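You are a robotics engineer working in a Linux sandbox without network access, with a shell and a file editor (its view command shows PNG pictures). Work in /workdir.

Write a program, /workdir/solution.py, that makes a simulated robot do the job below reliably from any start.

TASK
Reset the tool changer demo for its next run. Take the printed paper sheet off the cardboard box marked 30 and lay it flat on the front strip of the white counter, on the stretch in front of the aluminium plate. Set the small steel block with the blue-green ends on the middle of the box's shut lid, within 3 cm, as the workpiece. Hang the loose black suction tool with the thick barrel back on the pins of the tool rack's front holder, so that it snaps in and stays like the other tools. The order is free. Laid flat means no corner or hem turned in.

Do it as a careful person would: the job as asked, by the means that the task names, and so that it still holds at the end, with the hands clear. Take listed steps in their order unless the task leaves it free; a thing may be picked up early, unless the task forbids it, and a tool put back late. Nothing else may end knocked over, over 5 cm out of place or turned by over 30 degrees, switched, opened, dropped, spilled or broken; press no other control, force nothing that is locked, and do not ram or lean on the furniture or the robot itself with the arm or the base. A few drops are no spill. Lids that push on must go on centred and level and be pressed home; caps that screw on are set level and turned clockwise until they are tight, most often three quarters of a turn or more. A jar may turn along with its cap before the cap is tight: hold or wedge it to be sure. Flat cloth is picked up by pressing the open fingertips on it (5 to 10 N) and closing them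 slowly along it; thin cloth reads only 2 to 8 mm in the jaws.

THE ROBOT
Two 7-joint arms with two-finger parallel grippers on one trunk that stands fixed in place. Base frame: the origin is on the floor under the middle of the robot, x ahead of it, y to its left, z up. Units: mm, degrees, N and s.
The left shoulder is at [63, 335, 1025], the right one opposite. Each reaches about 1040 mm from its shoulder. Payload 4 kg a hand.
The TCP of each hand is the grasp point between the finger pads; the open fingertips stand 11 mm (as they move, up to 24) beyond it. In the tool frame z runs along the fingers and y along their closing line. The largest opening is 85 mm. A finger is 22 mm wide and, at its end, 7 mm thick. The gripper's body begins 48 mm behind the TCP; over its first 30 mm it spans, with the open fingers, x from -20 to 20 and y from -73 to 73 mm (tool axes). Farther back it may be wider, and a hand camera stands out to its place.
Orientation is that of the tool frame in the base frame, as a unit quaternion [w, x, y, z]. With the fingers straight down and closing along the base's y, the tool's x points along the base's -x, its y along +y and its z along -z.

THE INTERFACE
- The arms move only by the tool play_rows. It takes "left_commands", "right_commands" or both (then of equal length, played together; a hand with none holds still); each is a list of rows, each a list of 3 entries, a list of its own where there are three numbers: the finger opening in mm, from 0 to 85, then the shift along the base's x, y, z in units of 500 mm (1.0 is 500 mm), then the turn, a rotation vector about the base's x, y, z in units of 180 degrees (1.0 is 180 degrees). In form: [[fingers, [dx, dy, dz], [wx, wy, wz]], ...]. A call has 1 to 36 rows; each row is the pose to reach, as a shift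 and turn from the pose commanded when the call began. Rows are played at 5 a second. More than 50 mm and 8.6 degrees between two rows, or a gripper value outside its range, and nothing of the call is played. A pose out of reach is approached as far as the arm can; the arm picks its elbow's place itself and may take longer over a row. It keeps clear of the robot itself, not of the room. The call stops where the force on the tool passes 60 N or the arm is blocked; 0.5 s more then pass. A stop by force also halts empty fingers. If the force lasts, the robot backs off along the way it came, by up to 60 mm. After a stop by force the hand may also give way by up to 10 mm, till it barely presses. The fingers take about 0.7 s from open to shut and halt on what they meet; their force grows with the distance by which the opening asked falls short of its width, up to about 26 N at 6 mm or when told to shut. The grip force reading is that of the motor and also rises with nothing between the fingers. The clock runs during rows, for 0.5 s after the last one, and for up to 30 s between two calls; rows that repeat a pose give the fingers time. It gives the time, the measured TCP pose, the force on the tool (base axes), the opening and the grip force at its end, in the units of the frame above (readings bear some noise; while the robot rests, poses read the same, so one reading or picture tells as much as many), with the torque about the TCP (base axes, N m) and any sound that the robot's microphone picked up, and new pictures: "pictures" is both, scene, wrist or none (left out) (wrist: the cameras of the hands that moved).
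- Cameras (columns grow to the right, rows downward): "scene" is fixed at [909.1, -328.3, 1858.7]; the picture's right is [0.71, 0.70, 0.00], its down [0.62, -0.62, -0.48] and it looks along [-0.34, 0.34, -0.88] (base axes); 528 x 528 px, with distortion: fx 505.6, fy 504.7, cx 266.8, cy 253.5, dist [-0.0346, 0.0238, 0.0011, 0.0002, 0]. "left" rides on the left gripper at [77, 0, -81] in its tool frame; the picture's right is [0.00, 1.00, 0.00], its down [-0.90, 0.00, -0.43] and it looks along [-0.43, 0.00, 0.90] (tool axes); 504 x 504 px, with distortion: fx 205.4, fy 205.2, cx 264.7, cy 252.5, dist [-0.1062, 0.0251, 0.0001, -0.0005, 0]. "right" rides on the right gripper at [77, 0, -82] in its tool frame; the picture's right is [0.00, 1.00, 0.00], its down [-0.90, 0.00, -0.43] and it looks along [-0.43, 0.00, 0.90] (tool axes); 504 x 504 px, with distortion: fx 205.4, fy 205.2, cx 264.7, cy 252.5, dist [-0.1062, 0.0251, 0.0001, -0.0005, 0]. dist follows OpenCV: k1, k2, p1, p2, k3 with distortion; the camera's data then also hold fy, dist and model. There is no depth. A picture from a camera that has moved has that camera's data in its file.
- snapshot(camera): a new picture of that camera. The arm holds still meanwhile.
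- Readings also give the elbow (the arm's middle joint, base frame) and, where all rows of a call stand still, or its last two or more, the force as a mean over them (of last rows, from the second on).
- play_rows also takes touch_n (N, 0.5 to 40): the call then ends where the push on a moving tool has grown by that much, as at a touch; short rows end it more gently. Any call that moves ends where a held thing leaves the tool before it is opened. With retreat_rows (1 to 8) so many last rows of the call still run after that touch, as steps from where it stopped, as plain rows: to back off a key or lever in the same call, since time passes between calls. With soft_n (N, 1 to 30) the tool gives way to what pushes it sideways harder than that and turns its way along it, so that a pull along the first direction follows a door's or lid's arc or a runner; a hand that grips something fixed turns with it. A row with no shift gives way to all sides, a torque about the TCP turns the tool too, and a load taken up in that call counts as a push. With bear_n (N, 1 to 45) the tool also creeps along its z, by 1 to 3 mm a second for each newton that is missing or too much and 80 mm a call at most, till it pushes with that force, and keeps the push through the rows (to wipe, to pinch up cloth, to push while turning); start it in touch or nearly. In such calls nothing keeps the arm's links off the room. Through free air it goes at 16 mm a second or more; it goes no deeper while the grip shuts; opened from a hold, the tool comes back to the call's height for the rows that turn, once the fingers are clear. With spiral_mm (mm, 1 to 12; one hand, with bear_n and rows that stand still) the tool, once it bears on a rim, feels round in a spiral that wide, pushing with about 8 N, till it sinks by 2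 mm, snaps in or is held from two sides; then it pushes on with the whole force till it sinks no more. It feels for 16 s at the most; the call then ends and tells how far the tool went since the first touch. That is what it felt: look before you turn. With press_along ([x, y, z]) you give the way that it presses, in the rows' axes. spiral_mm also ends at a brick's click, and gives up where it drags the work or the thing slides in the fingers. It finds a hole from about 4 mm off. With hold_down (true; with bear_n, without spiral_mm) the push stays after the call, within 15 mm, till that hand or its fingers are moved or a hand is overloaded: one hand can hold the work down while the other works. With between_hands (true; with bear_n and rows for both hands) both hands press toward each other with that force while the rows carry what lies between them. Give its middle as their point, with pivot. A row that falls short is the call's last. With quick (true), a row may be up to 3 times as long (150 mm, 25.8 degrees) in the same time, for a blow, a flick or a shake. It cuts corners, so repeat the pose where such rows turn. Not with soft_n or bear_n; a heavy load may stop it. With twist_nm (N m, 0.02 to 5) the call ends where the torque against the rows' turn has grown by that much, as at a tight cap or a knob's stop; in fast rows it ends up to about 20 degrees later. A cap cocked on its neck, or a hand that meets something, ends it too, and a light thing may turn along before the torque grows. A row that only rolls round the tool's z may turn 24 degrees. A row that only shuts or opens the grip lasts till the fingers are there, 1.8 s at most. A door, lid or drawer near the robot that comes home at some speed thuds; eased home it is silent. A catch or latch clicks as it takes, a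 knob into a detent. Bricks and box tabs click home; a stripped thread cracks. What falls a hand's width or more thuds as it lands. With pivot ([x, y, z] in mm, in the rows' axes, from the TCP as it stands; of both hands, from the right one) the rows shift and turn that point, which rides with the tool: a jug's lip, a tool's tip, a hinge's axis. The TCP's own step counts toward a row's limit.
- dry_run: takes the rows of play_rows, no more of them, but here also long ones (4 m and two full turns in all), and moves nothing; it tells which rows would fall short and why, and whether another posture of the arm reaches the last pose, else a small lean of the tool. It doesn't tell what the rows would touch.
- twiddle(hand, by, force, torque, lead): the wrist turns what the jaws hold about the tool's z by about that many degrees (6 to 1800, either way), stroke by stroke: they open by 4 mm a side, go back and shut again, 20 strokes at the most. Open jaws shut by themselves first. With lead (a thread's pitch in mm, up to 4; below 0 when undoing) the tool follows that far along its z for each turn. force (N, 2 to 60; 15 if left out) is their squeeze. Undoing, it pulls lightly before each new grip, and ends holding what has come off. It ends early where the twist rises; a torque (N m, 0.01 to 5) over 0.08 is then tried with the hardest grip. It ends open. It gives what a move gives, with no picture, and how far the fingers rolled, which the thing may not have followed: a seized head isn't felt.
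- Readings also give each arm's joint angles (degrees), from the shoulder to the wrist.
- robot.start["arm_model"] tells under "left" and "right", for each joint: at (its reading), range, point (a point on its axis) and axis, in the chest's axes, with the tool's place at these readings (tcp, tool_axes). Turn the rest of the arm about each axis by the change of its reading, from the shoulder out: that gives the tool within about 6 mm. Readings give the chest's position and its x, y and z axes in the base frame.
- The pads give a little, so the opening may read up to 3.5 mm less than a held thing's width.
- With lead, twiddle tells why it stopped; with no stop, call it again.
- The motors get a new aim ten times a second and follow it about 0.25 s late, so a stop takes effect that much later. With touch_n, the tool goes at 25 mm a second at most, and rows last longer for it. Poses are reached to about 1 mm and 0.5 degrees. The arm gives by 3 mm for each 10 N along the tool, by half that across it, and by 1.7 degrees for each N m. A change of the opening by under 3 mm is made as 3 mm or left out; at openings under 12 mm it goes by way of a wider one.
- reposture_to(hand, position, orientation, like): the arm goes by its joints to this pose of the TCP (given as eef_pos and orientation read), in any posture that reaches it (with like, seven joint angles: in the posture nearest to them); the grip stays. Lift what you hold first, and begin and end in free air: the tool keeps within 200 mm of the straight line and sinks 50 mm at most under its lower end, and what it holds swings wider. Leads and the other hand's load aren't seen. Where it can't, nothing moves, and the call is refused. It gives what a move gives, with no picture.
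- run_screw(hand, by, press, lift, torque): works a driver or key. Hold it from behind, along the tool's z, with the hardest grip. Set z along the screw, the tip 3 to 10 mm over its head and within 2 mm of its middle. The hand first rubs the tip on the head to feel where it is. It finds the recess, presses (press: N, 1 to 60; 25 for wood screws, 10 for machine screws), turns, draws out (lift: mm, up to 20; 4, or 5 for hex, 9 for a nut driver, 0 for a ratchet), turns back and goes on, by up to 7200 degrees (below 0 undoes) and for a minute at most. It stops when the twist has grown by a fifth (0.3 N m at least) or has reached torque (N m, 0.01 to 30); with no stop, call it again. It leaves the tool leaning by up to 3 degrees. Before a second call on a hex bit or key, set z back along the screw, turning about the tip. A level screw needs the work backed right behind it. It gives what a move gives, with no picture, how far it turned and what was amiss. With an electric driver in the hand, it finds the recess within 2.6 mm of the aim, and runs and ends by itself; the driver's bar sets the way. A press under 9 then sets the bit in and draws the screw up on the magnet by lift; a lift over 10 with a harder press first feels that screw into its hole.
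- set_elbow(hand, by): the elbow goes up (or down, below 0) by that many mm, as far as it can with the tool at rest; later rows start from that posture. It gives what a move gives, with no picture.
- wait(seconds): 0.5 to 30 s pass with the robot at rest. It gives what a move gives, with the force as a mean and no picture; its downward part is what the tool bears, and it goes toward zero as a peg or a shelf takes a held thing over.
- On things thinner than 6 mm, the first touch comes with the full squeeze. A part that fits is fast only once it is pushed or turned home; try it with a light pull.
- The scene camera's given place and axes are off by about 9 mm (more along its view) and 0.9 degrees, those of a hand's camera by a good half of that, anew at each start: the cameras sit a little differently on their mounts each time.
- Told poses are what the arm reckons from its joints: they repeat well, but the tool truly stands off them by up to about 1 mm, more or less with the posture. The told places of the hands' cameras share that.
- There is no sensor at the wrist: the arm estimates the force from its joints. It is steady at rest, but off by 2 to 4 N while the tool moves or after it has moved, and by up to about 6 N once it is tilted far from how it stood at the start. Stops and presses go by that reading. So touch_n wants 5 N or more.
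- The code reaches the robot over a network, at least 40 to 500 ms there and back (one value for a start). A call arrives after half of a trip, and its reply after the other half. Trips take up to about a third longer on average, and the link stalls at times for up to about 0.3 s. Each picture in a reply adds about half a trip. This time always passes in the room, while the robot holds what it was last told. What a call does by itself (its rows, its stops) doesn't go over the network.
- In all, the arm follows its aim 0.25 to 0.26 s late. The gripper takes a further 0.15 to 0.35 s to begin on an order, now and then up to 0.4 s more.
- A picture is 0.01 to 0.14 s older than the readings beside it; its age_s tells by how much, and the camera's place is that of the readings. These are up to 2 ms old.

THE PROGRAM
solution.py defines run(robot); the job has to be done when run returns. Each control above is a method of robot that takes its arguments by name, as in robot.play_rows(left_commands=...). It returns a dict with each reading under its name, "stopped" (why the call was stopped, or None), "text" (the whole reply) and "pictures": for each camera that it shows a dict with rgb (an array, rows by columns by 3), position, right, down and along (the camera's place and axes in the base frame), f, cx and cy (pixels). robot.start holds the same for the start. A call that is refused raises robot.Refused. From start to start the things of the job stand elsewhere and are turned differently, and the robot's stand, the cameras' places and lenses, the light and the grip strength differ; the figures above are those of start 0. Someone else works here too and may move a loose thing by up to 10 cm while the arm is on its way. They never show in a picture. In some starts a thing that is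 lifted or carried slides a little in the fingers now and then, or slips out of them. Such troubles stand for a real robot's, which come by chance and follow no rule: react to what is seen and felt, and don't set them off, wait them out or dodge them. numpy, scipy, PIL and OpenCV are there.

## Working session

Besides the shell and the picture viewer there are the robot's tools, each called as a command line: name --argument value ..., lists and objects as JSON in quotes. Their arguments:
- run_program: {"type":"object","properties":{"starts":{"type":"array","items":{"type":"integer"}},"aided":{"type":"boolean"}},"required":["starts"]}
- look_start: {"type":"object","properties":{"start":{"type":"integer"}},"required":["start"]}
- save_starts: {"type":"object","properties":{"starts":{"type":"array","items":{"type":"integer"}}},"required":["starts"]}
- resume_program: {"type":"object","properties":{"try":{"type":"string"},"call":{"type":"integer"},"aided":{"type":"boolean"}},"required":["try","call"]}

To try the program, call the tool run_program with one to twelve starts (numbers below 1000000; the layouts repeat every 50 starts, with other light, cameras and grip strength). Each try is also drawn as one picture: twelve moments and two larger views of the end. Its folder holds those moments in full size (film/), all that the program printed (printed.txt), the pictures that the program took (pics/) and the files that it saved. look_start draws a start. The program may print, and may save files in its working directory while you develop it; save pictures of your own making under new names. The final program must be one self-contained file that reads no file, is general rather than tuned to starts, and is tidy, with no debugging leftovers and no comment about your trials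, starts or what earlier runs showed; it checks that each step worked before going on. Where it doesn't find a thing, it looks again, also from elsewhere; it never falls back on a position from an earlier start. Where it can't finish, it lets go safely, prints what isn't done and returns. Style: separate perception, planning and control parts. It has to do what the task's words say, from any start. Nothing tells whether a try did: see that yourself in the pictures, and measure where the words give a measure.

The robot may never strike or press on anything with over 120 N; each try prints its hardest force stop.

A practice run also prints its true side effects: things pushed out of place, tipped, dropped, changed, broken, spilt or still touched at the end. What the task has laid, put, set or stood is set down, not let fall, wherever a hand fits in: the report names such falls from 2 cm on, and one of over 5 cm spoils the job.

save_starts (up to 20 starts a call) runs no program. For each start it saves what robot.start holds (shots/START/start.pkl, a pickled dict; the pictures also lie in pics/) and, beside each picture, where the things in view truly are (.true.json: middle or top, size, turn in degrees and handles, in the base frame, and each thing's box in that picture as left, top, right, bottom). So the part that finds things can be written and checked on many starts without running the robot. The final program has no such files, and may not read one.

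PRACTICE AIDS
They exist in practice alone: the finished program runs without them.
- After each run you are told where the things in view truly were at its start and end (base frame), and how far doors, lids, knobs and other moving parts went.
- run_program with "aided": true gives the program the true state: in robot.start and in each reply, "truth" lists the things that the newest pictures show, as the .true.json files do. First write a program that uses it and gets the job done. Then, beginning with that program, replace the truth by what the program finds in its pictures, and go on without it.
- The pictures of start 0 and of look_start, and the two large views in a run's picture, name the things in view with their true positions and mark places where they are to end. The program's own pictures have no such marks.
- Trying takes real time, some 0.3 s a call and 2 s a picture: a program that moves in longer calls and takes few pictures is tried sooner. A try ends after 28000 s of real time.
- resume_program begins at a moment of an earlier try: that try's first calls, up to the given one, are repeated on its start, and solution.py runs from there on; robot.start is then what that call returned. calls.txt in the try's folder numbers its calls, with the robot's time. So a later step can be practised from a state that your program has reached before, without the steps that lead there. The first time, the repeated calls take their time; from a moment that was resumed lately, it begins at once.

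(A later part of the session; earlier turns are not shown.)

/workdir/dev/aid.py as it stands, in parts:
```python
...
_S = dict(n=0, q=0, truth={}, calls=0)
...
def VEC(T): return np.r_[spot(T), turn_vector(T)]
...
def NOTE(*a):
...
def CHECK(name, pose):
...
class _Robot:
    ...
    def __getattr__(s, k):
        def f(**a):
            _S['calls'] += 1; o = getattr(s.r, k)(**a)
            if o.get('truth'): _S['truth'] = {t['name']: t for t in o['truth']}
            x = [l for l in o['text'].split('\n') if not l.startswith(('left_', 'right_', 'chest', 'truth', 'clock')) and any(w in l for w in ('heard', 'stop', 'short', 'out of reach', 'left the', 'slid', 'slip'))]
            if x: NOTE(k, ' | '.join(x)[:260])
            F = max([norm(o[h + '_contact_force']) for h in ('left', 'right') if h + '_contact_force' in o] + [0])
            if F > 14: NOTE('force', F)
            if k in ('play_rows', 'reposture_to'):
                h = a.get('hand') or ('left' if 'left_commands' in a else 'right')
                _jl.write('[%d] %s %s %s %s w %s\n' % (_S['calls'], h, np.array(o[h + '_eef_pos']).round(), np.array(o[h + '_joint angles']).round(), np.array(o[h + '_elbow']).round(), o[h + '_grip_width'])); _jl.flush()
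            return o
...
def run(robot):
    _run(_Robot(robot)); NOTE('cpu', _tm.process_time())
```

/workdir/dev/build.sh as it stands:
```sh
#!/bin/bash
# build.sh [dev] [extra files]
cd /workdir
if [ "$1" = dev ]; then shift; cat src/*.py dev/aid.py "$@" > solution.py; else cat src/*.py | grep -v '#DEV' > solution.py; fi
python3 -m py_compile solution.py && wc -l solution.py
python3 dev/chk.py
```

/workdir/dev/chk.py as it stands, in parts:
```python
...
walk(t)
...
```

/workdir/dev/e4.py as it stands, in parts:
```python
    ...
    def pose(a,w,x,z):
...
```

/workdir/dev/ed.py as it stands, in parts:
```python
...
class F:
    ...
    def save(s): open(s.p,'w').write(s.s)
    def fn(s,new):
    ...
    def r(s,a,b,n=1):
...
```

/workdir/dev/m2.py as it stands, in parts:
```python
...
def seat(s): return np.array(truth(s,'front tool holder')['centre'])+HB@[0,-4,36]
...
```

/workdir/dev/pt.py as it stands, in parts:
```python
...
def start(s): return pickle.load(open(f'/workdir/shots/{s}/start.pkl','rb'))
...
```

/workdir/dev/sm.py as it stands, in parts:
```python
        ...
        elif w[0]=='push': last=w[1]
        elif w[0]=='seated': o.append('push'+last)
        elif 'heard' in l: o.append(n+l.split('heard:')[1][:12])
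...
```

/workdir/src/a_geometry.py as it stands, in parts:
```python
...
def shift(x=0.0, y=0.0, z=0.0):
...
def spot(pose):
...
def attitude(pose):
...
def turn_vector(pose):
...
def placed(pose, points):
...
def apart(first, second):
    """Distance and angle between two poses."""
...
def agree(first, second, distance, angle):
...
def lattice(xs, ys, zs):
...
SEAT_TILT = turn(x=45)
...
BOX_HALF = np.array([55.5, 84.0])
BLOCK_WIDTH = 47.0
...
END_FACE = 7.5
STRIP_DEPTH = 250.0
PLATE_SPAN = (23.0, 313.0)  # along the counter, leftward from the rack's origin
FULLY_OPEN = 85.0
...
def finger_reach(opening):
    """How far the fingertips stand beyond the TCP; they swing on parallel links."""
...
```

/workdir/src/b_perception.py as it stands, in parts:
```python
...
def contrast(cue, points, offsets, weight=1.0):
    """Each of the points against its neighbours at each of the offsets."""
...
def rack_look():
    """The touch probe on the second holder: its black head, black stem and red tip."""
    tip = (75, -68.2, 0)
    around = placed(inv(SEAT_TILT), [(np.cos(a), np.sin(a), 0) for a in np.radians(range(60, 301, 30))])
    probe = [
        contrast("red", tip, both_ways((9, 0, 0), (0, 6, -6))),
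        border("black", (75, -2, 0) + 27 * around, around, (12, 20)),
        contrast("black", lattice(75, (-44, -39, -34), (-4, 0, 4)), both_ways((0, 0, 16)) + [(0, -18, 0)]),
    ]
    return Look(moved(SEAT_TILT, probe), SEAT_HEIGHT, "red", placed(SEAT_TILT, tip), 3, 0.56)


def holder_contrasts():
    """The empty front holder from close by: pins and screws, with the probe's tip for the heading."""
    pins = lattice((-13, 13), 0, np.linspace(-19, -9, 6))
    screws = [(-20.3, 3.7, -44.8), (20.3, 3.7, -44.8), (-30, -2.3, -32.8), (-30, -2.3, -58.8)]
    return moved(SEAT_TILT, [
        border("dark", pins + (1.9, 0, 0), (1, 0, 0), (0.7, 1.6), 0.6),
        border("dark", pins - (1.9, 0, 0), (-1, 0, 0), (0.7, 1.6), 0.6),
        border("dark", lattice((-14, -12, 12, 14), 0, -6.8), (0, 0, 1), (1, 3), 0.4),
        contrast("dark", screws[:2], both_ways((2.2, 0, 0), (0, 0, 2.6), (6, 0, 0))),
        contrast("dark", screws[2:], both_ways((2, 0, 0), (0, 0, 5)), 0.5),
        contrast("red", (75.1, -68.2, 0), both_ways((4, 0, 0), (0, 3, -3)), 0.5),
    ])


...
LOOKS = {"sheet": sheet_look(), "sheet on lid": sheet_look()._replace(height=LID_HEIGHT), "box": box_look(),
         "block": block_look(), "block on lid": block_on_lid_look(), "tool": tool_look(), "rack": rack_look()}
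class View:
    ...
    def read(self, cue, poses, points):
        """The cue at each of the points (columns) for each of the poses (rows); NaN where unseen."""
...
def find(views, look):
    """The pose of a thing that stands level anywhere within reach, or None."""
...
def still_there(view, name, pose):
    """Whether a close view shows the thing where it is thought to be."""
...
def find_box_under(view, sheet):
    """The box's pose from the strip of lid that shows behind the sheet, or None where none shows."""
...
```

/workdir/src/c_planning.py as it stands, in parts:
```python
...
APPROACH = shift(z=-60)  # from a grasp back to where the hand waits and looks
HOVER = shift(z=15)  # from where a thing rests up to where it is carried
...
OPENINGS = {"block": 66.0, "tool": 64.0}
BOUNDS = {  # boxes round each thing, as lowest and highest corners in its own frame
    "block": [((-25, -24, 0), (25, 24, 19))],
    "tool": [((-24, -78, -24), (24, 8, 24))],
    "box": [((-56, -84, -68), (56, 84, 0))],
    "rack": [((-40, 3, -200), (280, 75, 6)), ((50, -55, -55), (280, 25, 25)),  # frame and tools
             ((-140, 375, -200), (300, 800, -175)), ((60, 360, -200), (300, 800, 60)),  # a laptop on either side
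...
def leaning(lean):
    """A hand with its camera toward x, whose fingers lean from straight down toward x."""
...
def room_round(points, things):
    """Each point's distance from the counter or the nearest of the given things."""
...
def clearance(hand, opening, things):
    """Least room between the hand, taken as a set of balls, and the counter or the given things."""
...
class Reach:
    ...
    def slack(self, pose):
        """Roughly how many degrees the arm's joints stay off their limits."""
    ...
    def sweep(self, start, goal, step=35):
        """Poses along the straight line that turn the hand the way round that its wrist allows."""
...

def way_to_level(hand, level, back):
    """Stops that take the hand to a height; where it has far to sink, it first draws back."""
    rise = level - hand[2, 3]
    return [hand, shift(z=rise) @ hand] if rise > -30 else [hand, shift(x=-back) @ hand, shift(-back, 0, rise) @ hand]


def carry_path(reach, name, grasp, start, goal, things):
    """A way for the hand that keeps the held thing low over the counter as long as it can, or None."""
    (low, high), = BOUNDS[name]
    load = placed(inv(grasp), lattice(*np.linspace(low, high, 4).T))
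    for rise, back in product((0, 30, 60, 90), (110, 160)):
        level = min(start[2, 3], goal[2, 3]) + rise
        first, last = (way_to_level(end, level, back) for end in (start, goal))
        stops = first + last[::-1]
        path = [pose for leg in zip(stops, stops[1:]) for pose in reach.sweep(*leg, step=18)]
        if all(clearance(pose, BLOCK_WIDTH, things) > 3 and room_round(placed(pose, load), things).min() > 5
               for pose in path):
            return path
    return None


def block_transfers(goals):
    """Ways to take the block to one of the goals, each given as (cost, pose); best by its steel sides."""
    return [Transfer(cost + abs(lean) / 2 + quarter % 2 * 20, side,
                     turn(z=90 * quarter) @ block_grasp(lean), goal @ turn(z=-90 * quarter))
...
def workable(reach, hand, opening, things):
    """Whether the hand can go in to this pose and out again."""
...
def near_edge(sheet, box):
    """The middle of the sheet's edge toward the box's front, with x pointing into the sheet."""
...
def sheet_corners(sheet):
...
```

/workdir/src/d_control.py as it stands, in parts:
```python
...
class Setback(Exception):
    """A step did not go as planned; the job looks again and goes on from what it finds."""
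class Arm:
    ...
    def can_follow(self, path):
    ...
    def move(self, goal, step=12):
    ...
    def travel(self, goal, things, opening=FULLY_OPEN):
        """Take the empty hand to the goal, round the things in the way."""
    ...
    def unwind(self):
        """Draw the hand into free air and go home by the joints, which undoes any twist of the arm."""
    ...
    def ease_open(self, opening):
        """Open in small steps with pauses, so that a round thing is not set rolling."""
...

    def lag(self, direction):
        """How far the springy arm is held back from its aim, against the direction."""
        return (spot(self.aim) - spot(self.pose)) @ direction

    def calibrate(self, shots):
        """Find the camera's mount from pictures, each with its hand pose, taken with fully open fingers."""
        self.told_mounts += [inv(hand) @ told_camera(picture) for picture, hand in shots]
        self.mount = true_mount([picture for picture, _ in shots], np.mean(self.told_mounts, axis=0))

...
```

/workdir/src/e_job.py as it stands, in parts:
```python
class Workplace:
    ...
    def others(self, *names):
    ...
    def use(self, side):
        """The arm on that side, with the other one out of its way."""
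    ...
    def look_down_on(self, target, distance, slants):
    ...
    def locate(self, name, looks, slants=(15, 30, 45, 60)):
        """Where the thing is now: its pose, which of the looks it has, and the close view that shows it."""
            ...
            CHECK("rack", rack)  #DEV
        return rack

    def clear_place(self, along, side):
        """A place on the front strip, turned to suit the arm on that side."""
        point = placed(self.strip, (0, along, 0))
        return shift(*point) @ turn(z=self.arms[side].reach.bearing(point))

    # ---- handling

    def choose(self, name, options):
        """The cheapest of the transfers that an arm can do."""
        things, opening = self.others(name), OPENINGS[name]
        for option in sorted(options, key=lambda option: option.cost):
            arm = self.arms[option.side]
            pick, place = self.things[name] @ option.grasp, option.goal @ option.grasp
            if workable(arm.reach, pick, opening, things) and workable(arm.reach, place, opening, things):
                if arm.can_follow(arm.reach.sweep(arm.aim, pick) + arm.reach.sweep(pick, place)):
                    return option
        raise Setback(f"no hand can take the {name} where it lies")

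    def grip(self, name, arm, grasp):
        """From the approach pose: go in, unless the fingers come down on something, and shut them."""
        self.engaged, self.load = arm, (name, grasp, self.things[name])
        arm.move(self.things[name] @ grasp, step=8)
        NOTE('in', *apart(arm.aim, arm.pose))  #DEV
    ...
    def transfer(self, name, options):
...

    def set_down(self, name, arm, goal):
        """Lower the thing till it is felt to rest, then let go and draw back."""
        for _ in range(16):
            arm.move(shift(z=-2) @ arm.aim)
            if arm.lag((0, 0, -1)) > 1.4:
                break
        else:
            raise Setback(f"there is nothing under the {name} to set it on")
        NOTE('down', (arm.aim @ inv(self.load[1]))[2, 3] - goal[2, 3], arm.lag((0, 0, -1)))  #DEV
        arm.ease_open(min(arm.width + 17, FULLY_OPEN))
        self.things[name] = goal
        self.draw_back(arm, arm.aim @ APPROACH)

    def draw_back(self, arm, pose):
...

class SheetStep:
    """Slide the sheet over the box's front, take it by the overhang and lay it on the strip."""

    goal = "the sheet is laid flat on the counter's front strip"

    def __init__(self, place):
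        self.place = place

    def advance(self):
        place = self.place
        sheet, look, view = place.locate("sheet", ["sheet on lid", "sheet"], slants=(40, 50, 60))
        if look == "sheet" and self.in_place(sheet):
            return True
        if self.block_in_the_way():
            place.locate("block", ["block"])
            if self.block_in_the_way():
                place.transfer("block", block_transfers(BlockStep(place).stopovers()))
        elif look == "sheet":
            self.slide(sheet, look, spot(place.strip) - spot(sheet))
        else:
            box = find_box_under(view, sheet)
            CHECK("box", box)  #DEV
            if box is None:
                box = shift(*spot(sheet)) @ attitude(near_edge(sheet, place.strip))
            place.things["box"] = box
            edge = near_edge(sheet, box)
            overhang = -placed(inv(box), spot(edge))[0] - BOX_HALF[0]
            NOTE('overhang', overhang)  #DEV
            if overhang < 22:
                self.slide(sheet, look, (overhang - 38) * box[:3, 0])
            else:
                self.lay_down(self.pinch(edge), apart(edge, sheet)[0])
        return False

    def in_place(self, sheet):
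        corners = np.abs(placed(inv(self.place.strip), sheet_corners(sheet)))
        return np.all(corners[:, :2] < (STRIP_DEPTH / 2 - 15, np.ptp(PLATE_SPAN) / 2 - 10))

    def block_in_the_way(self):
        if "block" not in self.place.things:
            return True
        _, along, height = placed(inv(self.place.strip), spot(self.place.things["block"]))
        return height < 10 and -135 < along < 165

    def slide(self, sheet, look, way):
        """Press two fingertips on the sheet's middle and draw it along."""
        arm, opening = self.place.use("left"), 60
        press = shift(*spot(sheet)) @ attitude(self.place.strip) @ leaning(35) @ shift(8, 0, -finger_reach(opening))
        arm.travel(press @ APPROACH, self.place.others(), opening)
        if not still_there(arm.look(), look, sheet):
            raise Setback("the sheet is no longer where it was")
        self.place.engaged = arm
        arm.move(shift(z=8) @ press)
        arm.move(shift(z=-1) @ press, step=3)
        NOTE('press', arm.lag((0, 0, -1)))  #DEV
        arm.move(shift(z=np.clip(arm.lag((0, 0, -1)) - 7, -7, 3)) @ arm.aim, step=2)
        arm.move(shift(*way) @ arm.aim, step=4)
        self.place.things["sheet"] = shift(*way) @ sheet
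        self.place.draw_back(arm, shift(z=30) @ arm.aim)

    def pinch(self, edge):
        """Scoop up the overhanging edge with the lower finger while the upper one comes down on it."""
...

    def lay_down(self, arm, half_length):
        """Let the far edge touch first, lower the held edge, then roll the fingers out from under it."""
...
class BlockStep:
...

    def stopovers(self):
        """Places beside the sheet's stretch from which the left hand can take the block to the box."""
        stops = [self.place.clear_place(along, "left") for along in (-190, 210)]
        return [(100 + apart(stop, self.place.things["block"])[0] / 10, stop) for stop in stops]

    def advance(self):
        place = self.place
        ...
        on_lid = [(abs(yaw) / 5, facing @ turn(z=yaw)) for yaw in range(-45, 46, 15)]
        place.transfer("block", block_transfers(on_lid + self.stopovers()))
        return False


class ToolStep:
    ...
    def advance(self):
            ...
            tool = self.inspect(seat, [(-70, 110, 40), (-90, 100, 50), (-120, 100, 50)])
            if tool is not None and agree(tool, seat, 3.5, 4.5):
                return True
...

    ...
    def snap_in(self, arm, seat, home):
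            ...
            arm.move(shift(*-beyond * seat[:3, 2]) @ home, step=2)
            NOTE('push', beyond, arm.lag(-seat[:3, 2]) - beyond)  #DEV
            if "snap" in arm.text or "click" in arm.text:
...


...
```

```bash
cd /workdir/dev; python3 - <<'E'
from ed import F
b=F('b')
b.r("(75.1, -68.2, 0), both","(74.5, -68.8, 0.6), both")
b.r("tip = (75, -68.2, 0)","tip = (74.5, -68.8, 0.6)")
b.r('''    tip = (74.5, -68.8, 0.6)
''','')
b.r('contrast("red", tip,','contrast("red", PROBE_TIP,')
b.r('placed(SEAT_TILT, tip), 3','placed(SEAT_TILT, PROBE_TIP), 3')
b.r('(74.5, -68.8, 0.6), both','PROBE_TIP, both')
a=F('a')
a.r("STRIP_DEPTH =","PROBE_TIP = (74.5, -68.8, 0.6)  # of the next tool on the rack, from the front holder's tilted seat\nSTRIP_DEPTH =")
c=F('c')
c.fn('''
def way_to_level(hand, level, back):
    """Stops that draw the hand back and take it to a height; where it has far to sink, it draws back first."""
    rise = level - hand[2, 3]
    if rise > -30:
        return [hand, shift(z=rise) @ hand, shift(-back, 0, rise) @ hand]
    return [hand] + [shift(-110 - back / 3, 0, z) @ hand for z in (0, rise)]
''')
c.fn('''
def carry_path(reach, name, grasp, start, goal, things):
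    """A way for the hand that keeps the held thing low over the counter as long as it can, or None."""
    (low, high), = BOUNDS[name]
    load = placed(inv(grasp), lattice(*np.linspace(low, high, 4).T))

    def margins(pose):
        return [clearance(pose, BLOCK_WIDTH, things), room_round(placed(pose, load), things).min(), reach.slack(pose)]

    least = np.min([(4, 6, 1), margins(start), margins(goal)], axis=0) - 1
    for rise, first_back, last_back in product((0, 40, 70, 100), (0, 70, 150), (0, 70, 150)):
        level = min(start[2, 3], goal[2, 3]) + rise
        stops = way_to_level(start, level, first_back) + way_to_level(goal, level, last_back)[::-1]
        path = [pose for leg in zip(stops, stops[1:]) for pose in reach.sweep(*leg, step=18)]
        if all(np.all(margins(pose) > least) for pose in path):
            return path
    return None
''')
d=F('d')
d.r('''    def calibrate(''','''    def lower_to_touch(self, step, farthest):
        """Go down in steps till something holds the hand back; tells whether anything did."""
        for _ in range(int(farthest / step)):
            self.move(shift(z=-step) @ self.aim)
            if self.pose[2, 3] - self.aim[2, 3] > 1.25:
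                return True
        return False

    def calibrate(''')
d.r('''    def lag(self, direction):
        """How far the springy arm is held back from its aim, against the direction."""
        return (spot(self.aim) - spot(self.pose)) @ direction

''','')
e=F('e')
e.r("arm.lag(-seat[:3, 2]) - beyond","(spot(arm.pose) - spot(home)) @ seat[:3, 2]")
e.fn('''
    def choose(self, name, options):
        """The cheapest of the transfers that an arm can do."""
        things, opening = self.others(name), OPENINGS[name]
        for option in sorted(options, key=lambda option: option.cost):
            arm = self.arms[option.side]
            pick, place = self.things[name] @ option.grasp, option.goal @ option.grasp
            if workable(arm.reach, pick, opening, things) and workable(arm.reach, place, opening, things):
                path = carry_path(arm.reach, name, option.grasp, HOVER @ pick, HOVER @ place, things)
                if path and arm.can_follow(arm.reach.sweep(arm.aim, pick) + path):
                    return option
        for arm in self.arms.values():
            arm.unwind()
        raise Setback(f"no hand can take the {name} where it lies")
''')
e.fn('''
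    def set_down(self, name, arm, goal):
        """Lower the thing till it is felt to rest, then let go and draw back."""
        if not arm.lower_to_touch(2, 32):
            raise Setback(f"there is nothing under the {name} to set it on")
        NOTE('down', (arm.aim @ inv(self.load[1]))[2, 3] - goal[2, 3])  #DEV
        arm.ease_open(min(arm.width + 17, FULLY_OPEN))
        self.things[name] = goal
        self.draw_back(arm, arm.aim @ APPROACH)
''')
s=e.s; i=s.index('class SheetStep'); j=s.index('    def pinch(')
e.s=s[:i]+'''class SheetStep:
    """Slide the sheet over the box's front, take it by the overhang and lay it on the strip."""

    goal = "the sheet is laid flat on the counter's front strip"

    def __init__(self, place):
        self.place = place
        self.stretch_is_clear = False

    def advance(self):
        place = self.place
        if not self.stretch_is_clear:
            self.clear_stretch()
        sheet, look, view = place.locate("sheet", ["sheet on lid", "sheet"], slants=(40, 50, 60))
        if look == "sheet on lid":
            self.take_off_box(sheet, view)
        elif self.in_place(sheet):
            return True
        else:
            self.slide(sheet, look, spot(sheet), spot(place.strip) - spot(sheet))
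        return False

    def clear_stretch(self):
        """Put the block aside if it lies where the sheet is to go."""
        place = self.place
        view = place.look_down_on(placed(place.strip, (30, 0, 0)), 260, (15, 30))
        block = view and find([view], LOOKS["block"])
        CHECK("block", block)  #DEV
        if block is not None:
            place.things["block"] = block
            if -135 < placed(inv(place.strip), spot(block))[1] < 175:
                place.locate("block", ["block"])
                place.transfer("block", block_transfers(place.block_stopovers()))
        self.stretch_is_clear = True

    def in_place(self, sheet):
        corners = np.abs(placed(inv(self.place.strip), sheet_corners(sheet)))
        return np.all(corners[:, :2] < (STRIP_DEPTH / 2 - 15, np.ptp(PLATE_SPAN) / 2 - 10))

    def take_off_box(self, sheet, view):
        box = find_box_under(view, sheet)
        CHECK("box", box)  #DEV
        if box is None:
            box = shift(*spot(sheet)) @ attitude(near_edge(sheet, self.place.strip))
        self.place.things["box"] = box
        edge = near_edge(sheet, box)
        overhang = -placed(inv(box), spot(edge))[0] - BOX_HALF[0]
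        NOTE('overhang', overhang)  #DEV
        if overhang < 22:
            self.slide(sheet, "sheet on lid", spot(sheet) + 30 * box[:3, 0], (overhang - 33) * box[:3, 0])
        else:
            self.lay_down(self.pinch(edge), apart(edge, sheet)[0])

    def slide(self, sheet, look, point, way):
        """Rest two fingertips on the sheet, lightly enough not to crease it, and draw it along."""
        arm = self.place.use("left")
        press = shift(*point) @ attitude(self.place.strip) @ leaning(35) @ shift(8, 0, -finger_reach(FULLY_OPEN))
        arm.travel(press @ APPROACH, self.place.others())
        if not still_there(arm.look(), look, sheet):
            raise Setback("the sheet is no longer where it was")
        self.place.engaged = arm
        arm.move(shift(z=6) @ press)
        if not arm.lower_to_touch(1, 12):
            raise Setback("the fingertips did not meet the sheet")
        arm.move(shift(*way) @ arm.aim, step=2)
        self.place.things["sheet"] = shift(*way) @ sheet
        self.place.draw_back(arm, shift(z=30) @ arm.aim)

'''+s[j:]
e.save()
e.r('''    def stopovers(self):
        """Places beside the sheet's stretch from which the left hand can take the block to the box."""
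        stops = [self.place.clear_place(along, "left") for along in (-190, 210)]
        return [(100 + apart(stop, self.place.things["block"])[0] / 10, stop) for stop in stops]

''','')
e.r("on_lid + self.stopovers()","on_lid + place.block_stopovers()")
e.r('''    # ---- handling
''','''    def block_stopovers(self):
        """Places beside the sheet's stretch from which the left hand can take the block to the box."""
        stops = [self.clear_place(along, "left") for along in (-190, 210)]
        return [(100 + apart(stop, self.things["block"])[0] / 10, stop) for stop in stops]

    # ---- handling
''')
e.r("agree(tool, seat, 3.5, 4.5):","agree(tool, seat, 6, 6) and abs(turn_vector(inv(seat) @ tool)[0]) < 3:")
e.r('''            if tool is not None and agree(tool, seat, 6, 6)''','''            NOTE('hung', tool is not None and VEC(inv(seat) @ tool))  #DEV
            if tool is not None and agree(tool, seat, 6, 6)''')
s=open('sm.py').read()
s=s.replace("o.append('push'+last)","o.append('push'+last+l[6:])\n        elif w[0]=='hung': o.append(l)\n        elif w[0]=='final': o.append('\\n     '+l)")
open('sm.py','w').write(s)
s=open('aid.py').read()
s=s.replace("            x = [l for","            _S.setdefault('all', {}).update(_S['truth'])\n            x = [l for")
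s=s.replace("NOTE('cpu', _tm.process_time())","""NOTE('cpu', _tm.process_time()); A = _S['all']
    if 'suction tool' in A and 'box top' in A:
        H = np.array(A['front tool holder']['centre']); P, B, T = A['printed paper sheet'], A['small sample block'], A['suction tool']
        NOTE('final', P['centre'] - H + (268, -140, 178), P['top_z'], P['lies_open'], np.subtract(B['centre'], A['box top']['top']), B['tilt'], T['centre'] - H, T['tilt'])""")
open('aid.py','w').write(s)
E
cd ..; dev/build.sh dev
```

```text
1357 solution.py
unused [] []
```

run_program --starts '[9,59,13,14,20,34,48,28]' --aided true

```text
start 9: the program ran to its end; ended at 363 s after 192 calls; force stops 0; side effects: none; picture: runs/026_start9/film.png
truly, at the start (base frame, mm): printed paper sheet middle [795.0, 95.0, 918.0], its own corners [[741.0, 177.0, 918.0], [742.0, 13.0, 920.0], [849.0, 13.0, 918.0], [848.0, 178.0, 919.0]], 100% lying open; counter front strip top [555.0, 120.0, 850.0], turned -90.0 degrees; small sample block middle [790.0, -220.0, 859.0], turned -90.0 degrees; box top top [796.0, 95.0, 918.0], turned -90.0 degrees; front tool holder middle [823.0, -90.0, 1028.0], turned 87.0 degrees
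truly, at the end (base frame, mm): printed paper sheet middle [566.0, 50.0, 850.0], its own corners [[513.0, 132.0, 850.0], [513.0, -33.0, 852.0], [619.0, -33.0, 850.0], [620.0, 132.0, 851.0]], 100% lying open; counter front strip top [555.0, 120.0, 850.0], turned -90.0 degrees; small sample block middle [797.0, 96.0, 927.0], turned -90.0 degrees; box top top [795.0, 95.0, 918.0], turned -90.0 degrees; front tool holder middle [823.0, -90.0, 1028.0], turned 87.0 degrees; demo flyer middle [535.0, -680.0, 850.0], its own corners [[450.0, -777.0, 850.0], [597.0, -792.0, 850.0], [619.0, -583.0, 850.0], [472.0, -568.0, 850.0]], 100% lying open
truly, parts that move: white cardboard box lid turns from 0 (shut) to 165 (open) degrees: -0 at the start, -0 to -0 on the way, -0 at the end; grey laptop ctrl key slides from 0 (shut) to 2 (open) mm: -0 at the start, -0 to -0 on the way, -0 at the end; grey laptop caps key slides from 0 (shut) to 2 (open) mm: -0 at the start, -0 to -0 on the way, -0 at the end; dark laptop right key slides from 0 (shut) to 2 (open) mm: -0 at the start, -0 to -0 on the way, -0 at the end; dark laptop down key slides from 0 (shut) to 2 (open) mm: -0 at the start, -0 to -0 on the way, -0 at the end; dark laptop end key slides from 0 (shut) to 2 (open) mm: -0 at the start, -0 to -0 on the way, -0 at the end; dark laptop up key slides from 0 (shut) to 2 (open) mm: -0 at the start, -0 to -0 on the way, -0 at the end; dark laptop left key slides from 0 (shut) to 2 (open) mm: -0 at the start, -0 to -0 on the way, -0 at the end
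Done: the sheet is laid flat on the counter's front strip
Done: the block is set on the middle of the box's lid
Done: the suction tool is snapped onto the rack's front holder

start 59: the program ran to its end; ended at 392 s after 196 calls; force stops 0; side effects: none; picture: runs/026_start59/film.png
truly, at the start (base frame, mm): printed paper sheet middle [795.0, 95.0, 918.0], its own corners [[741.0, 177.0, 918.0], [742.0, 13.0, 920.0], [849.0, 13.0, 918.0], [848.0, 178.0, 919.0]], 100% lying open; counter front strip top [555.0, 120.0, 850.0], turned -90.0 degrees; small sample block middle [790.0, -220.0, 859.0], turned -90.0 degrees; box top top [796.0, 95.0, 918.0], turned -90.0 degrees; front tool holder middle [823.0, -90.0, 1028.0], turned 87.0 degrees
truly, at the end (base frame, mm): printed paper sheet middle [568.0, 50.0, 850.0], its own corners [[513.0, 132.0, 850.0], [515.0, -33.0, 853.0], [622.0, -32.0, 850.0], [620.0, 133.0, 851.0]], 100% lying open; counter front strip top [555.0, 120.0, 850.0], turned -90.0 degrees; small sample block middle [795.0, 95.0, 927.0], turned -90.0 degrees; box top top [795.0, 95.0, 918.0], turned -90.0 degrees; front tool holder middle [823.0, -90.0, 1028.0], turned 87.0 degrees; demo flyer middle [535.0, -680.0, 850.0], its own corners [[450.0, -777.0, 850.0], [597.0, -792.0, 850.0], [619.0, -583.0, 850.0], [472.0, -568.0, 850.0]], 100% lying open
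truly, parts that move: white cardboard box lid turns from 0 (shut) to 165 (open) degrees: -0 at the start, -0 to -0 on the way, -0 at the end; grey laptop ctrl key slides from 0 (shut) to 2 (open) mm: -0 at the start, -0 to -0 on the way, -0 at the end; dark laptop right key slides from 0 (shut) to 2 (open) mm: -0 at the start, -0 to -0 on the way, -0 at the end; dark laptop down key slides from 0 (shut) to 2 (open) mm: -0 at the start, -0 to -0 on the way, -0 at the end; dark laptop end key slides from 0 (shut) to 2 (open) mm: -0 at the start, -0 to -0 on the way, -0 at the end; dark laptop up key slides from 0 (shut) to 2 (open) mm: -0 at the start, -0 to -0 on the way, -0 at the end; dark laptop left key slides from 0 (shut) to 2 (open) mm: -0 at the start, -0 to -0 on the way, -0 at the end; dark laptop pgdn key slides from 0 (shut) to 2 (open) mm: -0 at the start, -0 to -0 on the way, -0 at the end
Done: the sheet is laid flat on the counter's front strip
Done: the block is set on the middle of the box's lid
Done: the suction tool is snapped onto the rack's front holder

start 13: the program ran to its end; ended at 338 s after 192 calls; force stops 0; side effects: none; picture: runs/026_start13/film.png
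truly, at the start (base frame, mm): printed paper sheet middle [795.0, 45.0, 918.0], its own corners [[741.0, 127.0, 918.0], [742.0, -37.0, 920.0], [849.0, -37.0, 918.0], [848.0, 128.0, 919.0]], 100% lying open; counter front strip top [555.0, 70.0, 850.0], turned -90.0 degrees; small sample block middle [628.0, -254.0, 859.0], turned -161.0 degrees; box top top [796.0, 45.0, 918.0], turned -90.0 degrees; front tool holder middle [823.0, -140.0, 1028.0], turned 87.0 degrees
truly, at the end (base frame, mm): printed paper sheet middle [567.0, 0.0, 850.0], its own corners [[513.0, 83.0, 850.0], [513.0, -82.0, 853.0], [620.0, -82.0, 850.0], [620.0, 83.0, 851.0]], 100% lying open; counter front strip top [555.0, 70.0, 850.0], turned -90.0 degrees; small sample block middle [796.0, 46.0, 927.0], turned -165.0 degrees; box top top [795.0, 45.0, 918.0], turned -90.0 degrees; front tool holder middle [823.0, -140.0, 1028.0], turned 87.0 degrees
truly, parts that move: white cardboard box lid turns from 0 (shut) to 165 (open) degrees: -0 at the start, -0 to -0 on the way, -0 at the end; grey laptop ctrl key slides from 0 (shut) to 2 (open) mm: -0 at the start, -0 to -0 on the way, -0 at the end; grey laptop caps key slides from 0 (shut) to 2 (open) mm: -0 at the start, -0 to -0 on the way, -0 at the end; grey laptop grave key slides from 0 (shut) to 2 (open) mm: -0 at the start, -0 to -0 on the way, -0 at the end; dark laptop right key slides from 0 (shut) to 2 (open) mm: -0 at the start, -0 to -0 on the way, -0 at the end; dark laptop down key slides from 0 (shut) to 2 (open) mm: -0 at the start, -0 to -0 on the way, -0 at the end; dark laptop end key slides from 0 (shut) to 2 (open) mm: -0 at the start, -0 to -0 on the way, -0 at the end; dark laptop up key slides from 0 (shut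) to 2 (open) mm: -0 at the start, -0 to -0 on the way, -0 at the end
Done: the sheet is laid flat on the counter's front strip
Done: the block is set on the middle of the box's lid
Done: the suction tool is snapped onto the rack's front holder

start 14: the program ran to its end; ended at 523 s after 295 calls; force stops 0; side effects: none; picture: runs/026_start14/film.png
truly, at the start (base frame, mm): printed paper sheet middle [745.0, 95.0, 918.0], its own corners [[691.0, 177.0, 918.0], [692.0, 13.0, 920.0], [799.0, 13.0, 918.0], [798.0, 178.0, 919.0]], 100% lying open; counter front strip top [505.0, 120.0, 850.0], turned -90.0 degrees; small sample block middle [624.0, 41.0, 859.0], turned 168.0 degrees; box top top [746.0, 95.0, 918.0], turned -90.0 degrees; front tool holder middle [773.0, -90.0, 1028.0], turned 87.0 degrees
truly, at the end (base frame, mm): printed paper sheet middle [519.0, 80.0, 851.0], its own corners [[462.0, 160.0, 854.0], [469.0, -4.0, 854.0], [576.0, 0.0, 850.0], [569.0, 165.0, 851.0]], 100% lying open; counter front strip top [505.0, 120.0, 850.0], turned -90.0 degrees; small sample block middle [744.0, 88.0, 927.0], turned 0.0 degrees; box top top [745.0, 95.0, 918.0], turned -90.0 degrees; front tool holder middle [773.0, -90.0, 1028.0], turned 87.0 degrees; grey laptop network plug middle [695.0, -477.0, 862.0], turned 1.0 degrees; demo flyer middle [485.0, -680.0, 850.0], its own corners [[400.0, -777.0, 850.0], [547.0, -792.0, 850.0], [569.0, -583.0, 850.0], [422.0, -568.0, 850.0]], 100% lying open; grey laptop ctrl key middle [722.0, -512.0, 873.0], slid to -0.0 (shut 0.0, open 2.0)
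truly, parts that move: white cardboard box lid turns from 0 (shut) to 165 (open) degrees: -0 at the start, -0 to -0 on the way, -0 at the end; grey laptop ctrl key slides from 0 (shut) to 2 (open) mm: -0 at the start, -0 to -0 on the way, -0 at the end; grey laptop shift key slides from 0 (shut) to 2 (open) mm: -0 at the start, -0 to -0 on the way, -0 at the end; grey laptop caps key slides from 0 (shut) to 2 (open) mm: -0 at the start, -0 to -0 on the way, -0 at the end; grey laptop grave key slides from 0 (shut) to 2 (open) mm: -0 at the start, -0 to -0 on the way, -0 at the end; dark laptop right key slides from 0 (shut) to 2 (open) mm: -0 at the start, -0 to -0 on the way, -0 at the end; dark laptop down key slides from 0 (shut) to 2 (open) mm: -0 at the start, -0 to -0 on the way, -0 at the end; dark laptop end key slides from 0 (shut) to 2 (open) mm: -0 at the start, -0 to -0 on the way, -0 at the end
Setback: stopped in row 8 (left hand): the held thing left the tool; the commanded pose is now the measured one.
Setback: the sheet is no longer where it was.
Setback: stopped in row 8 (left hand): the held thing left the tool; the commanded pose is now the measured one.
Setback: stopped in row 3 (left hand): the held thing left the tool; the commanded pose is now the measured one.
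Setback: stopped in row 9 (left hand): the held thing left the tool; the commanded pose is now the measured one.
Setback: stopped in row 3 (left hand): the held thing left the tool; the commanded pose is now the measured one.
Done: the sheet is laid flat on the counter's front strip
Done: the block is set on the middle of the box's lid
Done: the suction tool is snapped onto the rack's front holder

start 20: the program ran to its end; ended at 377 s after 221 calls; force stops 0; side effects: none; picture: runs/026_start20/film.png
truly, at the start (base frame, mm): printed paper sheet middle [845.0, 145.0, 918.0], its own corners [[791.0, 228.0, 918.0], [792.0, 63.0, 920.0], [899.0, 63.0, 918.0], [898.0, 228.0, 919.0]], 100% lying open; counter front strip top [605.0, 170.0, 850.0], turned -90.0 degrees; small sample block middle [630.0, 131.0, 859.0], turned 153.0 degrees; box top top [846.0, 145.0, 918.0], turned -90.0 degrees; front tool holder middle [873.0, -40.0, 1028.0], turned 87.0 degrees
truly, at the end (base frame, mm): printed paper sheet middle [616.0, 99.0, 850.0], its own corners [[563.0, 182.0, 850.0], [563.0, 17.0, 852.0], [670.0, 16.0, 850.0], [670.0, 181.0, 851.0]], 100% lying open; counter front strip top [605.0, 170.0, 850.0], turned -90.0 degrees; small sample block middle [846.0, 145.0, 927.0], turned -180.0 degrees; box top top [845.0, 145.0, 918.0], turned -90.0 degrees; front tool holder middle [873.0, -40.0, 1028.0], turned 87.0 degrees; demo flyer middle [585.0, -630.0, 850.0], its own corners [[500.0, -727.0, 850.0], [648.0, -742.0, 850.0], [670.0, -533.0, 850.0], [522.0, -518.0, 850.0]], 100% lying open
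truly, parts that move: white cardboard box lid turns from 0 (shut) to 165 (open) degrees: -0 at the start, -0 to -0 on the way, -0 at the end; grey laptop ctrl key slides from 0 (shut) to 2 (open) mm: -0 at the start, -0 to -0 on the way, -0 at the end; grey laptop caps key slides from 0 (shut) to 2 (open) mm: -0 at the start, -0 to -0 on the way, -0 at the end; dark laptop right key slides from 0 (shut) to 2 (open) mm: -0 at the start, -0 to -0 on the way, -0 at the end; dark laptop down key slides from 0 (shut) to 2 (open) mm: -0 at the start, -0 to -0 on the way, -0 at the end; dark laptop end key slides from 0 (shut) to 2 (open) mm: -0 at the start, -0 to -0 on the way, -0 at the end; dark laptop up key slides from 0 (shut) to 2 (open) mm: -0 at the start, -0 to -0 on the way, -0 at the end; dark laptop left key slides from 0 (shut) to 2 (open) mm: -0 at the start, -0 to -0 on the way, -0 at the end
Setback: the block is not in the fingers.
Done: the sheet is laid flat on the counter's front strip
Done: the block is set on the middle of the box's lid
Done: the suction tool is snapped onto the rack's front holder

start 34: the program ran to its end; ended at 363 s after 198 calls; force stops 0; side effects: none; picture: runs/026_start34/film.png
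truly, at the start (base frame, mm): printed paper sheet middle [845.0, 95.0, 918.0], its own corners [[791.0, 177.0, 918.0], [792.0, 13.0, 920.0], [899.0, 13.0, 918.0], [898.0, 178.0, 919.0]], 100% lying open; counter front strip top [605.0, 120.0, 850.0], turned -90.0 degrees; small sample block middle [739.0, -393.0, 859.0], turned 119.0 degrees; box top top [846.0, 95.0, 918.0], turned -90.0 degrees; front tool holder middle [873.0, -90.0, 1028.0], turned 87.0 degrees
truly, at the end (base frame, mm): printed paper sheet middle [617.0, 49.0, 850.0], its own corners [[564.0, 132.0, 850.0], [563.0, -33.0, 852.0], [670.0, -33.0, 850.0], [671.0, 132.0, 851.0]], 100% lying open; counter front strip top [605.0, 120.0, 850.0], turned -90.0 degrees; small sample block middle [844.0, 95.0, 927.0], turned -180.0 degrees; box top top [845.0, 95.0, 918.0], turned -90.0 degrees; front tool holder middle [873.0, -90.0, 1028.0], turned 87.0 degrees
truly, parts that move: white cardboard box lid turns from 0 (shut) to 165 (open) degrees: -0 at the start, -0 to -0 on the way, -0 at the end; grey laptop ctrl key slides from 0 (shut) to 2 (open) mm: -0 at the start, -0 to -0 on the way, -0 at the end; grey laptop caps key slides from 0 (shut) to 2 (open) mm: -0 at the start, -0 to -0 on the way, -0 at the end; grey laptop grave key slides from 0 (shut) to 2 (open) mm: -0 at the start, -0 to -0 on the way, -0 at the end; dark laptop right key slides from 0 (shut) to 2 (open) mm: -0 at the start, -0 to -0 on the way, -0 at the end; dark laptop down key slides from 0 (shut) to 2 (open) mm: -0 at the start, -0 to -0 on the way, -0 at the end; dark laptop end key slides from 0 (shut) to 2 (open) mm: -0 at the start, -0 to -0 on the way, -0 at the end; dark laptop up key slides from 0 (shut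) to 2 (open) mm: -0 at the start, -0 to -0 on the way, -0 at the end
Done: the sheet is laid flat on the counter's front strip
Done: the block is set on the middle of the box's lid
Done: the suction tool is snapped onto the rack's front holder

start 48: the program ran to its end; ended at 412 s after 198 calls; force stops 0; side effects: none; picture: runs/026_start48/film.png
truly, at the start (base frame, mm): printed paper sheet middle [795.0, 145.0, 918.0], its own corners [[741.0, 227.0, 918.0], [742.0, 63.0, 920.0], [849.0, 63.0, 918.0], [848.0, 228.0, 919.0]], 100% lying open; counter front strip top [555.0, 170.0, 850.0], turned -90.0 degrees; small sample block middle [682.0, -127.0, 859.0], turned 144.0 degrees; box top top [796.0, 145.0, 918.0], turned -90.0 degrees; front tool holder middle [823.0, -40.0, 1028.0], turned 87.0 degrees
truly, at the end (base frame, mm): printed paper sheet middle [567.0, 99.0, 850.0], its own corners [[513.0, 181.0, 850.0], [515.0, 16.0, 852.0], [621.0, 17.0, 850.0], [620.0, 182.0, 851.0]], 100% lying open; counter front strip top [555.0, 170.0, 850.0], turned -90.0 degrees; small sample block middle [795.0, 145.0, 927.0], turned -180.0 degrees; box top top [795.0, 145.0, 918.0], turned -90.0 degrees; front tool holder middle [823.0, -40.0, 1028.0], turned 87.0 degrees; demo flyer middle [535.0, -630.0, 850.0], its own corners [[450.0, -727.0, 850.0], [597.0, -742.0, 850.0], [619.0, -533.0, 850.0], [472.0, -518.0, 850.0]], 100% lying open
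truly, parts that move: white cardboard box lid turns from 0 (shut) to 165 (open) degrees: -0 at the start, -0 to -0 on the way, -0 at the end; grey laptop ctrl key slides from 0 (shut) to 2 (open) mm: -0 at the start, -0 to -0 on the way, -0 at the end; grey laptop shift key slides from 0 (shut) to 2 (open) mm: -0 at the start, -0 to -0 on the way, -0 at the end; grey laptop caps key slides from 0 (shut) to 2 (open) mm: -0 at the start, -0 to -0 on the way, -0 at the end; dark laptop right key slides from 0 (shut) to 2 (open) mm: -0 at the start, -0 to -0 on the way, -0 at the end; dark laptop down key slides from 0 (shut) to 2 (open) mm: -0 at the start, -0 to -0 on the way, -0 at the end; dark laptop end key slides from 0 (shut) to 2 (open) mm: -0 at the start, -0 to -0 on the way, -0 at the end; dark laptop up key slides from 0 (shut) to 2 (open) mm: -0 at the start, -0 to -0 on the way, -0 at the end
Done: the sheet is laid flat on the counter's front strip
Done: the block is set on the middle of the box's lid
Done: the suction tool is snapped onto the rack's front holder

start 28: the program ran to its end; ended at 425 s after 224 calls; force stops 0; side effects: none; picture: runs/026_start28/film.png
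truly, at the start (base frame, mm): printed paper sheet middle [795.0, 145.0, 918.0], its own corners [[741.0, 227.0, 918.0], [742.0, 63.0, 920.0], [849.0, 63.0, 918.0], [848.0, 228.0, 919.0]], 100% lying open; counter front strip top [555.0, 170.0, 850.0], turned -90.0 degrees; small sample block middle [632.0, 173.0, 859.0], turned 98.0 degrees; box top top [796.0, 145.0, 918.0], turned -90.0 degrees; front tool holder middle [823.0, -40.0, 1028.0], turned 87.0 degrees
truly, at the end (base frame, mm): printed paper sheet middle [567.0, 99.0, 850.0], its own corners [[513.0, 182.0, 851.0], [514.0, 17.0, 853.0], [620.0, 17.0, 850.0], [620.0, 182.0, 851.0]], 100% lying open; counter front strip top [555.0, 170.0, 850.0], turned -90.0 degrees; small sample block middle [795.0, 145.0, 927.0], turned 0.0 degrees; box top top [795.0, 145.0, 918.0], turned -90.0 degrees; front tool holder middle [823.0, -40.0, 1028.0], turned 87.0 degrees; demo flyer middle [535.0, -630.0, 850.0], its own corners [[450.0, -727.0, 850.0], [597.0, -742.0, 850.0], [619.0, -533.0, 850.0], [472.0, -518.0, 850.0]], 100% lying open
truly, parts that move: white cardboard box lid turns from 0 (shut) to 165 (open) degrees: -0 at the start, -0 to -0 on the way, -0 at the end; grey laptop ctrl key slides from 0 (shut) to 2 (open) mm: -0 at the start, -0 to -0 on the way, -0 at the end; grey laptop caps key slides from 0 (shut) to 2 (open) mm: -0 at the start, -0 to -0 on the way, -0 at the end; dark laptop right key slides from 0 (shut) to 2 (open) mm: -0 at the start, -0 to -0 on the way, -0 at the end; dark laptop down key slides from 0 (shut) to 2 (open) mm: -0 at the start, -0 to -0 on the way, -0 at the end; dark laptop end key slides from 0 (shut) to 2 (open) mm: -0 at the start, -0 to -0 on the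 way, -0 at the end; dark laptop up key slides from 0 (shut) to 2 (open) mm: -0 at the start, -0 to -0 on the way, -0 at the end; dark laptop left key slides from 0 (shut) to 2 (open) mm: -0 at the start, -0 to -0 on the way, -0 at the end
Done: the sheet is laid flat on the counter's front strip
Done: the block is set on the middle of the box's lid
Done: the suction tool is snapped onto the rack's front holder
```

```bash
cd /workdir; python3 dev/sm.py 026
```

```text
026_start13 edge 0.90 419.3 ov-2.0 ov32.2 pi1.1 Tr15 g46.7 dn-3 Tr-10 g47.5 dn-1 g47.2 feel(1.5 -0.0 -1.0 9.3) [166] snap push18 [-0.6 -1.4 0.4 -0.2 1.4 0.3] hung [-1.3 1.2 1. 0.3 0.3 0.1] hung [-1.4 1.3 1. 0.6 0.3 0.1] 
     final [12. 0. 0.] 853.00 1.00 [1. 1. 9.] 0 [ -2. -52. -2.] 45
026_start14 edge 0.91 369.4 Tl120 g46.4 [43]<row 8 (left hand): the held thing left the tool.> Tr113 g46.4 dn-3 ov-2.0 [93]<the sheet is no longer where it was.> ov-2.0 ov37.9 pi1.7 Tl7 g46.7 [151]<row 8 (left hand): the held thing left the tool.> [153]<row 3 (left hand): the held thing left the tool.> Tl12 g46.7 [176]<row 9 (left hand): the held thing left the tool.> [178]<row 3 (left hand): the held thing left the tool.> Tl7 g46.7 dn-3 Tr-9 g47.3 dn3 g46.7 feel( -0.6 -0.2 9.4) [266] snap push12 [-0.4 0. 1.7 -0.4 0.9 0.5] hung [-1.7 1.8 1.4 0.8 1.1 -0.4] hung [-1.6 1.8 1.4 0.6 0.8 -0.3] 
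     final [14. 30. 1.] 858.00 1.00 [-1. -7. 9.] 0 [ -2. -52. -2.] 45
026_start20 edge 0.90 468.9 Tl118 g0.0 [41]<the block is not in the fingers.> Tl121 g46.7 dn3 ov-2.0 ov31.1 pi1.6 Tl12 g46.7 dn11 Tr1 g47.7 dn-1 g47.2 feel(2.5 -0.7 0.3 6.2) [194] snap push18 [-1.5 0.4 0.1 0.4 0.5 1.1] hung [-1.9 2.2 1.7 0.6 0.5 0.1] hung [-2. 2.3 1.6 0.7 0.3 0.2] 
     final [11. -1. 0.] 852.00 1.00 [1. 0. 9.] 0 [ -2. -52. -2.] 45
026_start28 edge 0.91 419.9 Tl115 g46.4 dn-1 ov-2.0 ov31.9 pi1.1 Tl7 g46.7 dn-3 Tr-10 g48.1 dn-1 g46.7 feel(2.5 -0.2 0.1 8.8) [195] snap push18 [-0.8 0.5 1.1 0. 1.4 0.4] hung [-2.1 2. 1.8 0.8 0.3 -0. ] hung [-1.6 1.9 1.8 0.8 0.4 0. ] 
     final [12. -1. 0.] 853.00 1.00 [0. 0. 9.] 0 [ -2. -52. -2.] 45
026_start34 edge 0.89 469.9 ov-2.0 ov29.2 pi1.7 Tr22 g46.7 dn-3 Tr-4 g47.3 dn-1 g47.3 feel(2.5 0.0 -0.9 9.4) [169] snap push18 [-0.4 -0.3 1.5 -0.3 0.8 0.6] hung [-1.3 1.6 1.5 0.9 0.5 0.2] hung [-1.3 1.2 1.3 0.8 0.2 -0.1] 
     final [12. -1. 0.] 852.00 1.00 [-1. 0. 9.] 0 [ -2. -52. -2.] 45
026_start48 edge 0.90 419.7 ov-2.0 ov30.6 pi1.6 Tl7 g47.2 dn1 Tr-10 g48.0 dn-1 g46.8 feel(3.5 -0.3 0.0 8.8) [169] snap push18 [-0.4 0.5 1.7 -0. 0.2 0.2] hung [-1.3 1.7 1.7 0.7 0.5 0.4] hung [-1.6 1.8 1.8 0.6 0.1 0.2] 
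     final [12. -1. 0.] 852.00 1.00 [0. 0. 9.] 0 [ -3. -52. -2.] 45
026_start59 edge 0.91 419.9 ov-2.0 ov31.7 pi1.2 Tr37 g50.0 dn-1 Tr-10 g48.0 dn-1 g46.8 feel( 0.0 -0.0 9.2) [167] snap push18 [-0.3 -0.3 1.1 -0.4 0.5 0.7] hung [-1.7 1.9 1.4 0.6 0.1 -0.1] hung [-1.6 1.9 1.5 0.7 -0.2 -0.1] 
     final [13. 0. 0.] 853.00 1.00 [0. 0. 9.] 0 [ -2. -52. -2.] 45
026_start9 edge 0.91 418.9 ov-2.0 ov31.4 pi1.7 Tr37 g50.0 dn7 Tr-8 g48.1 dn1 g46.8 feel(1.5 0.0 -0.1 9.2) [163] snap push18 [-0.8 0.6 0.8 -0.3 0.4 0.1] hung [-1.6 2. 1.5 0.8 0.6 -0.7] hung [-2. 1.9 1.5 0.8 0.6 -1.1] 
     final [11. 0. 0.] 852.00 1.00 [2. 1. 9.] 0 [ -3. -52. -2.] 45
```

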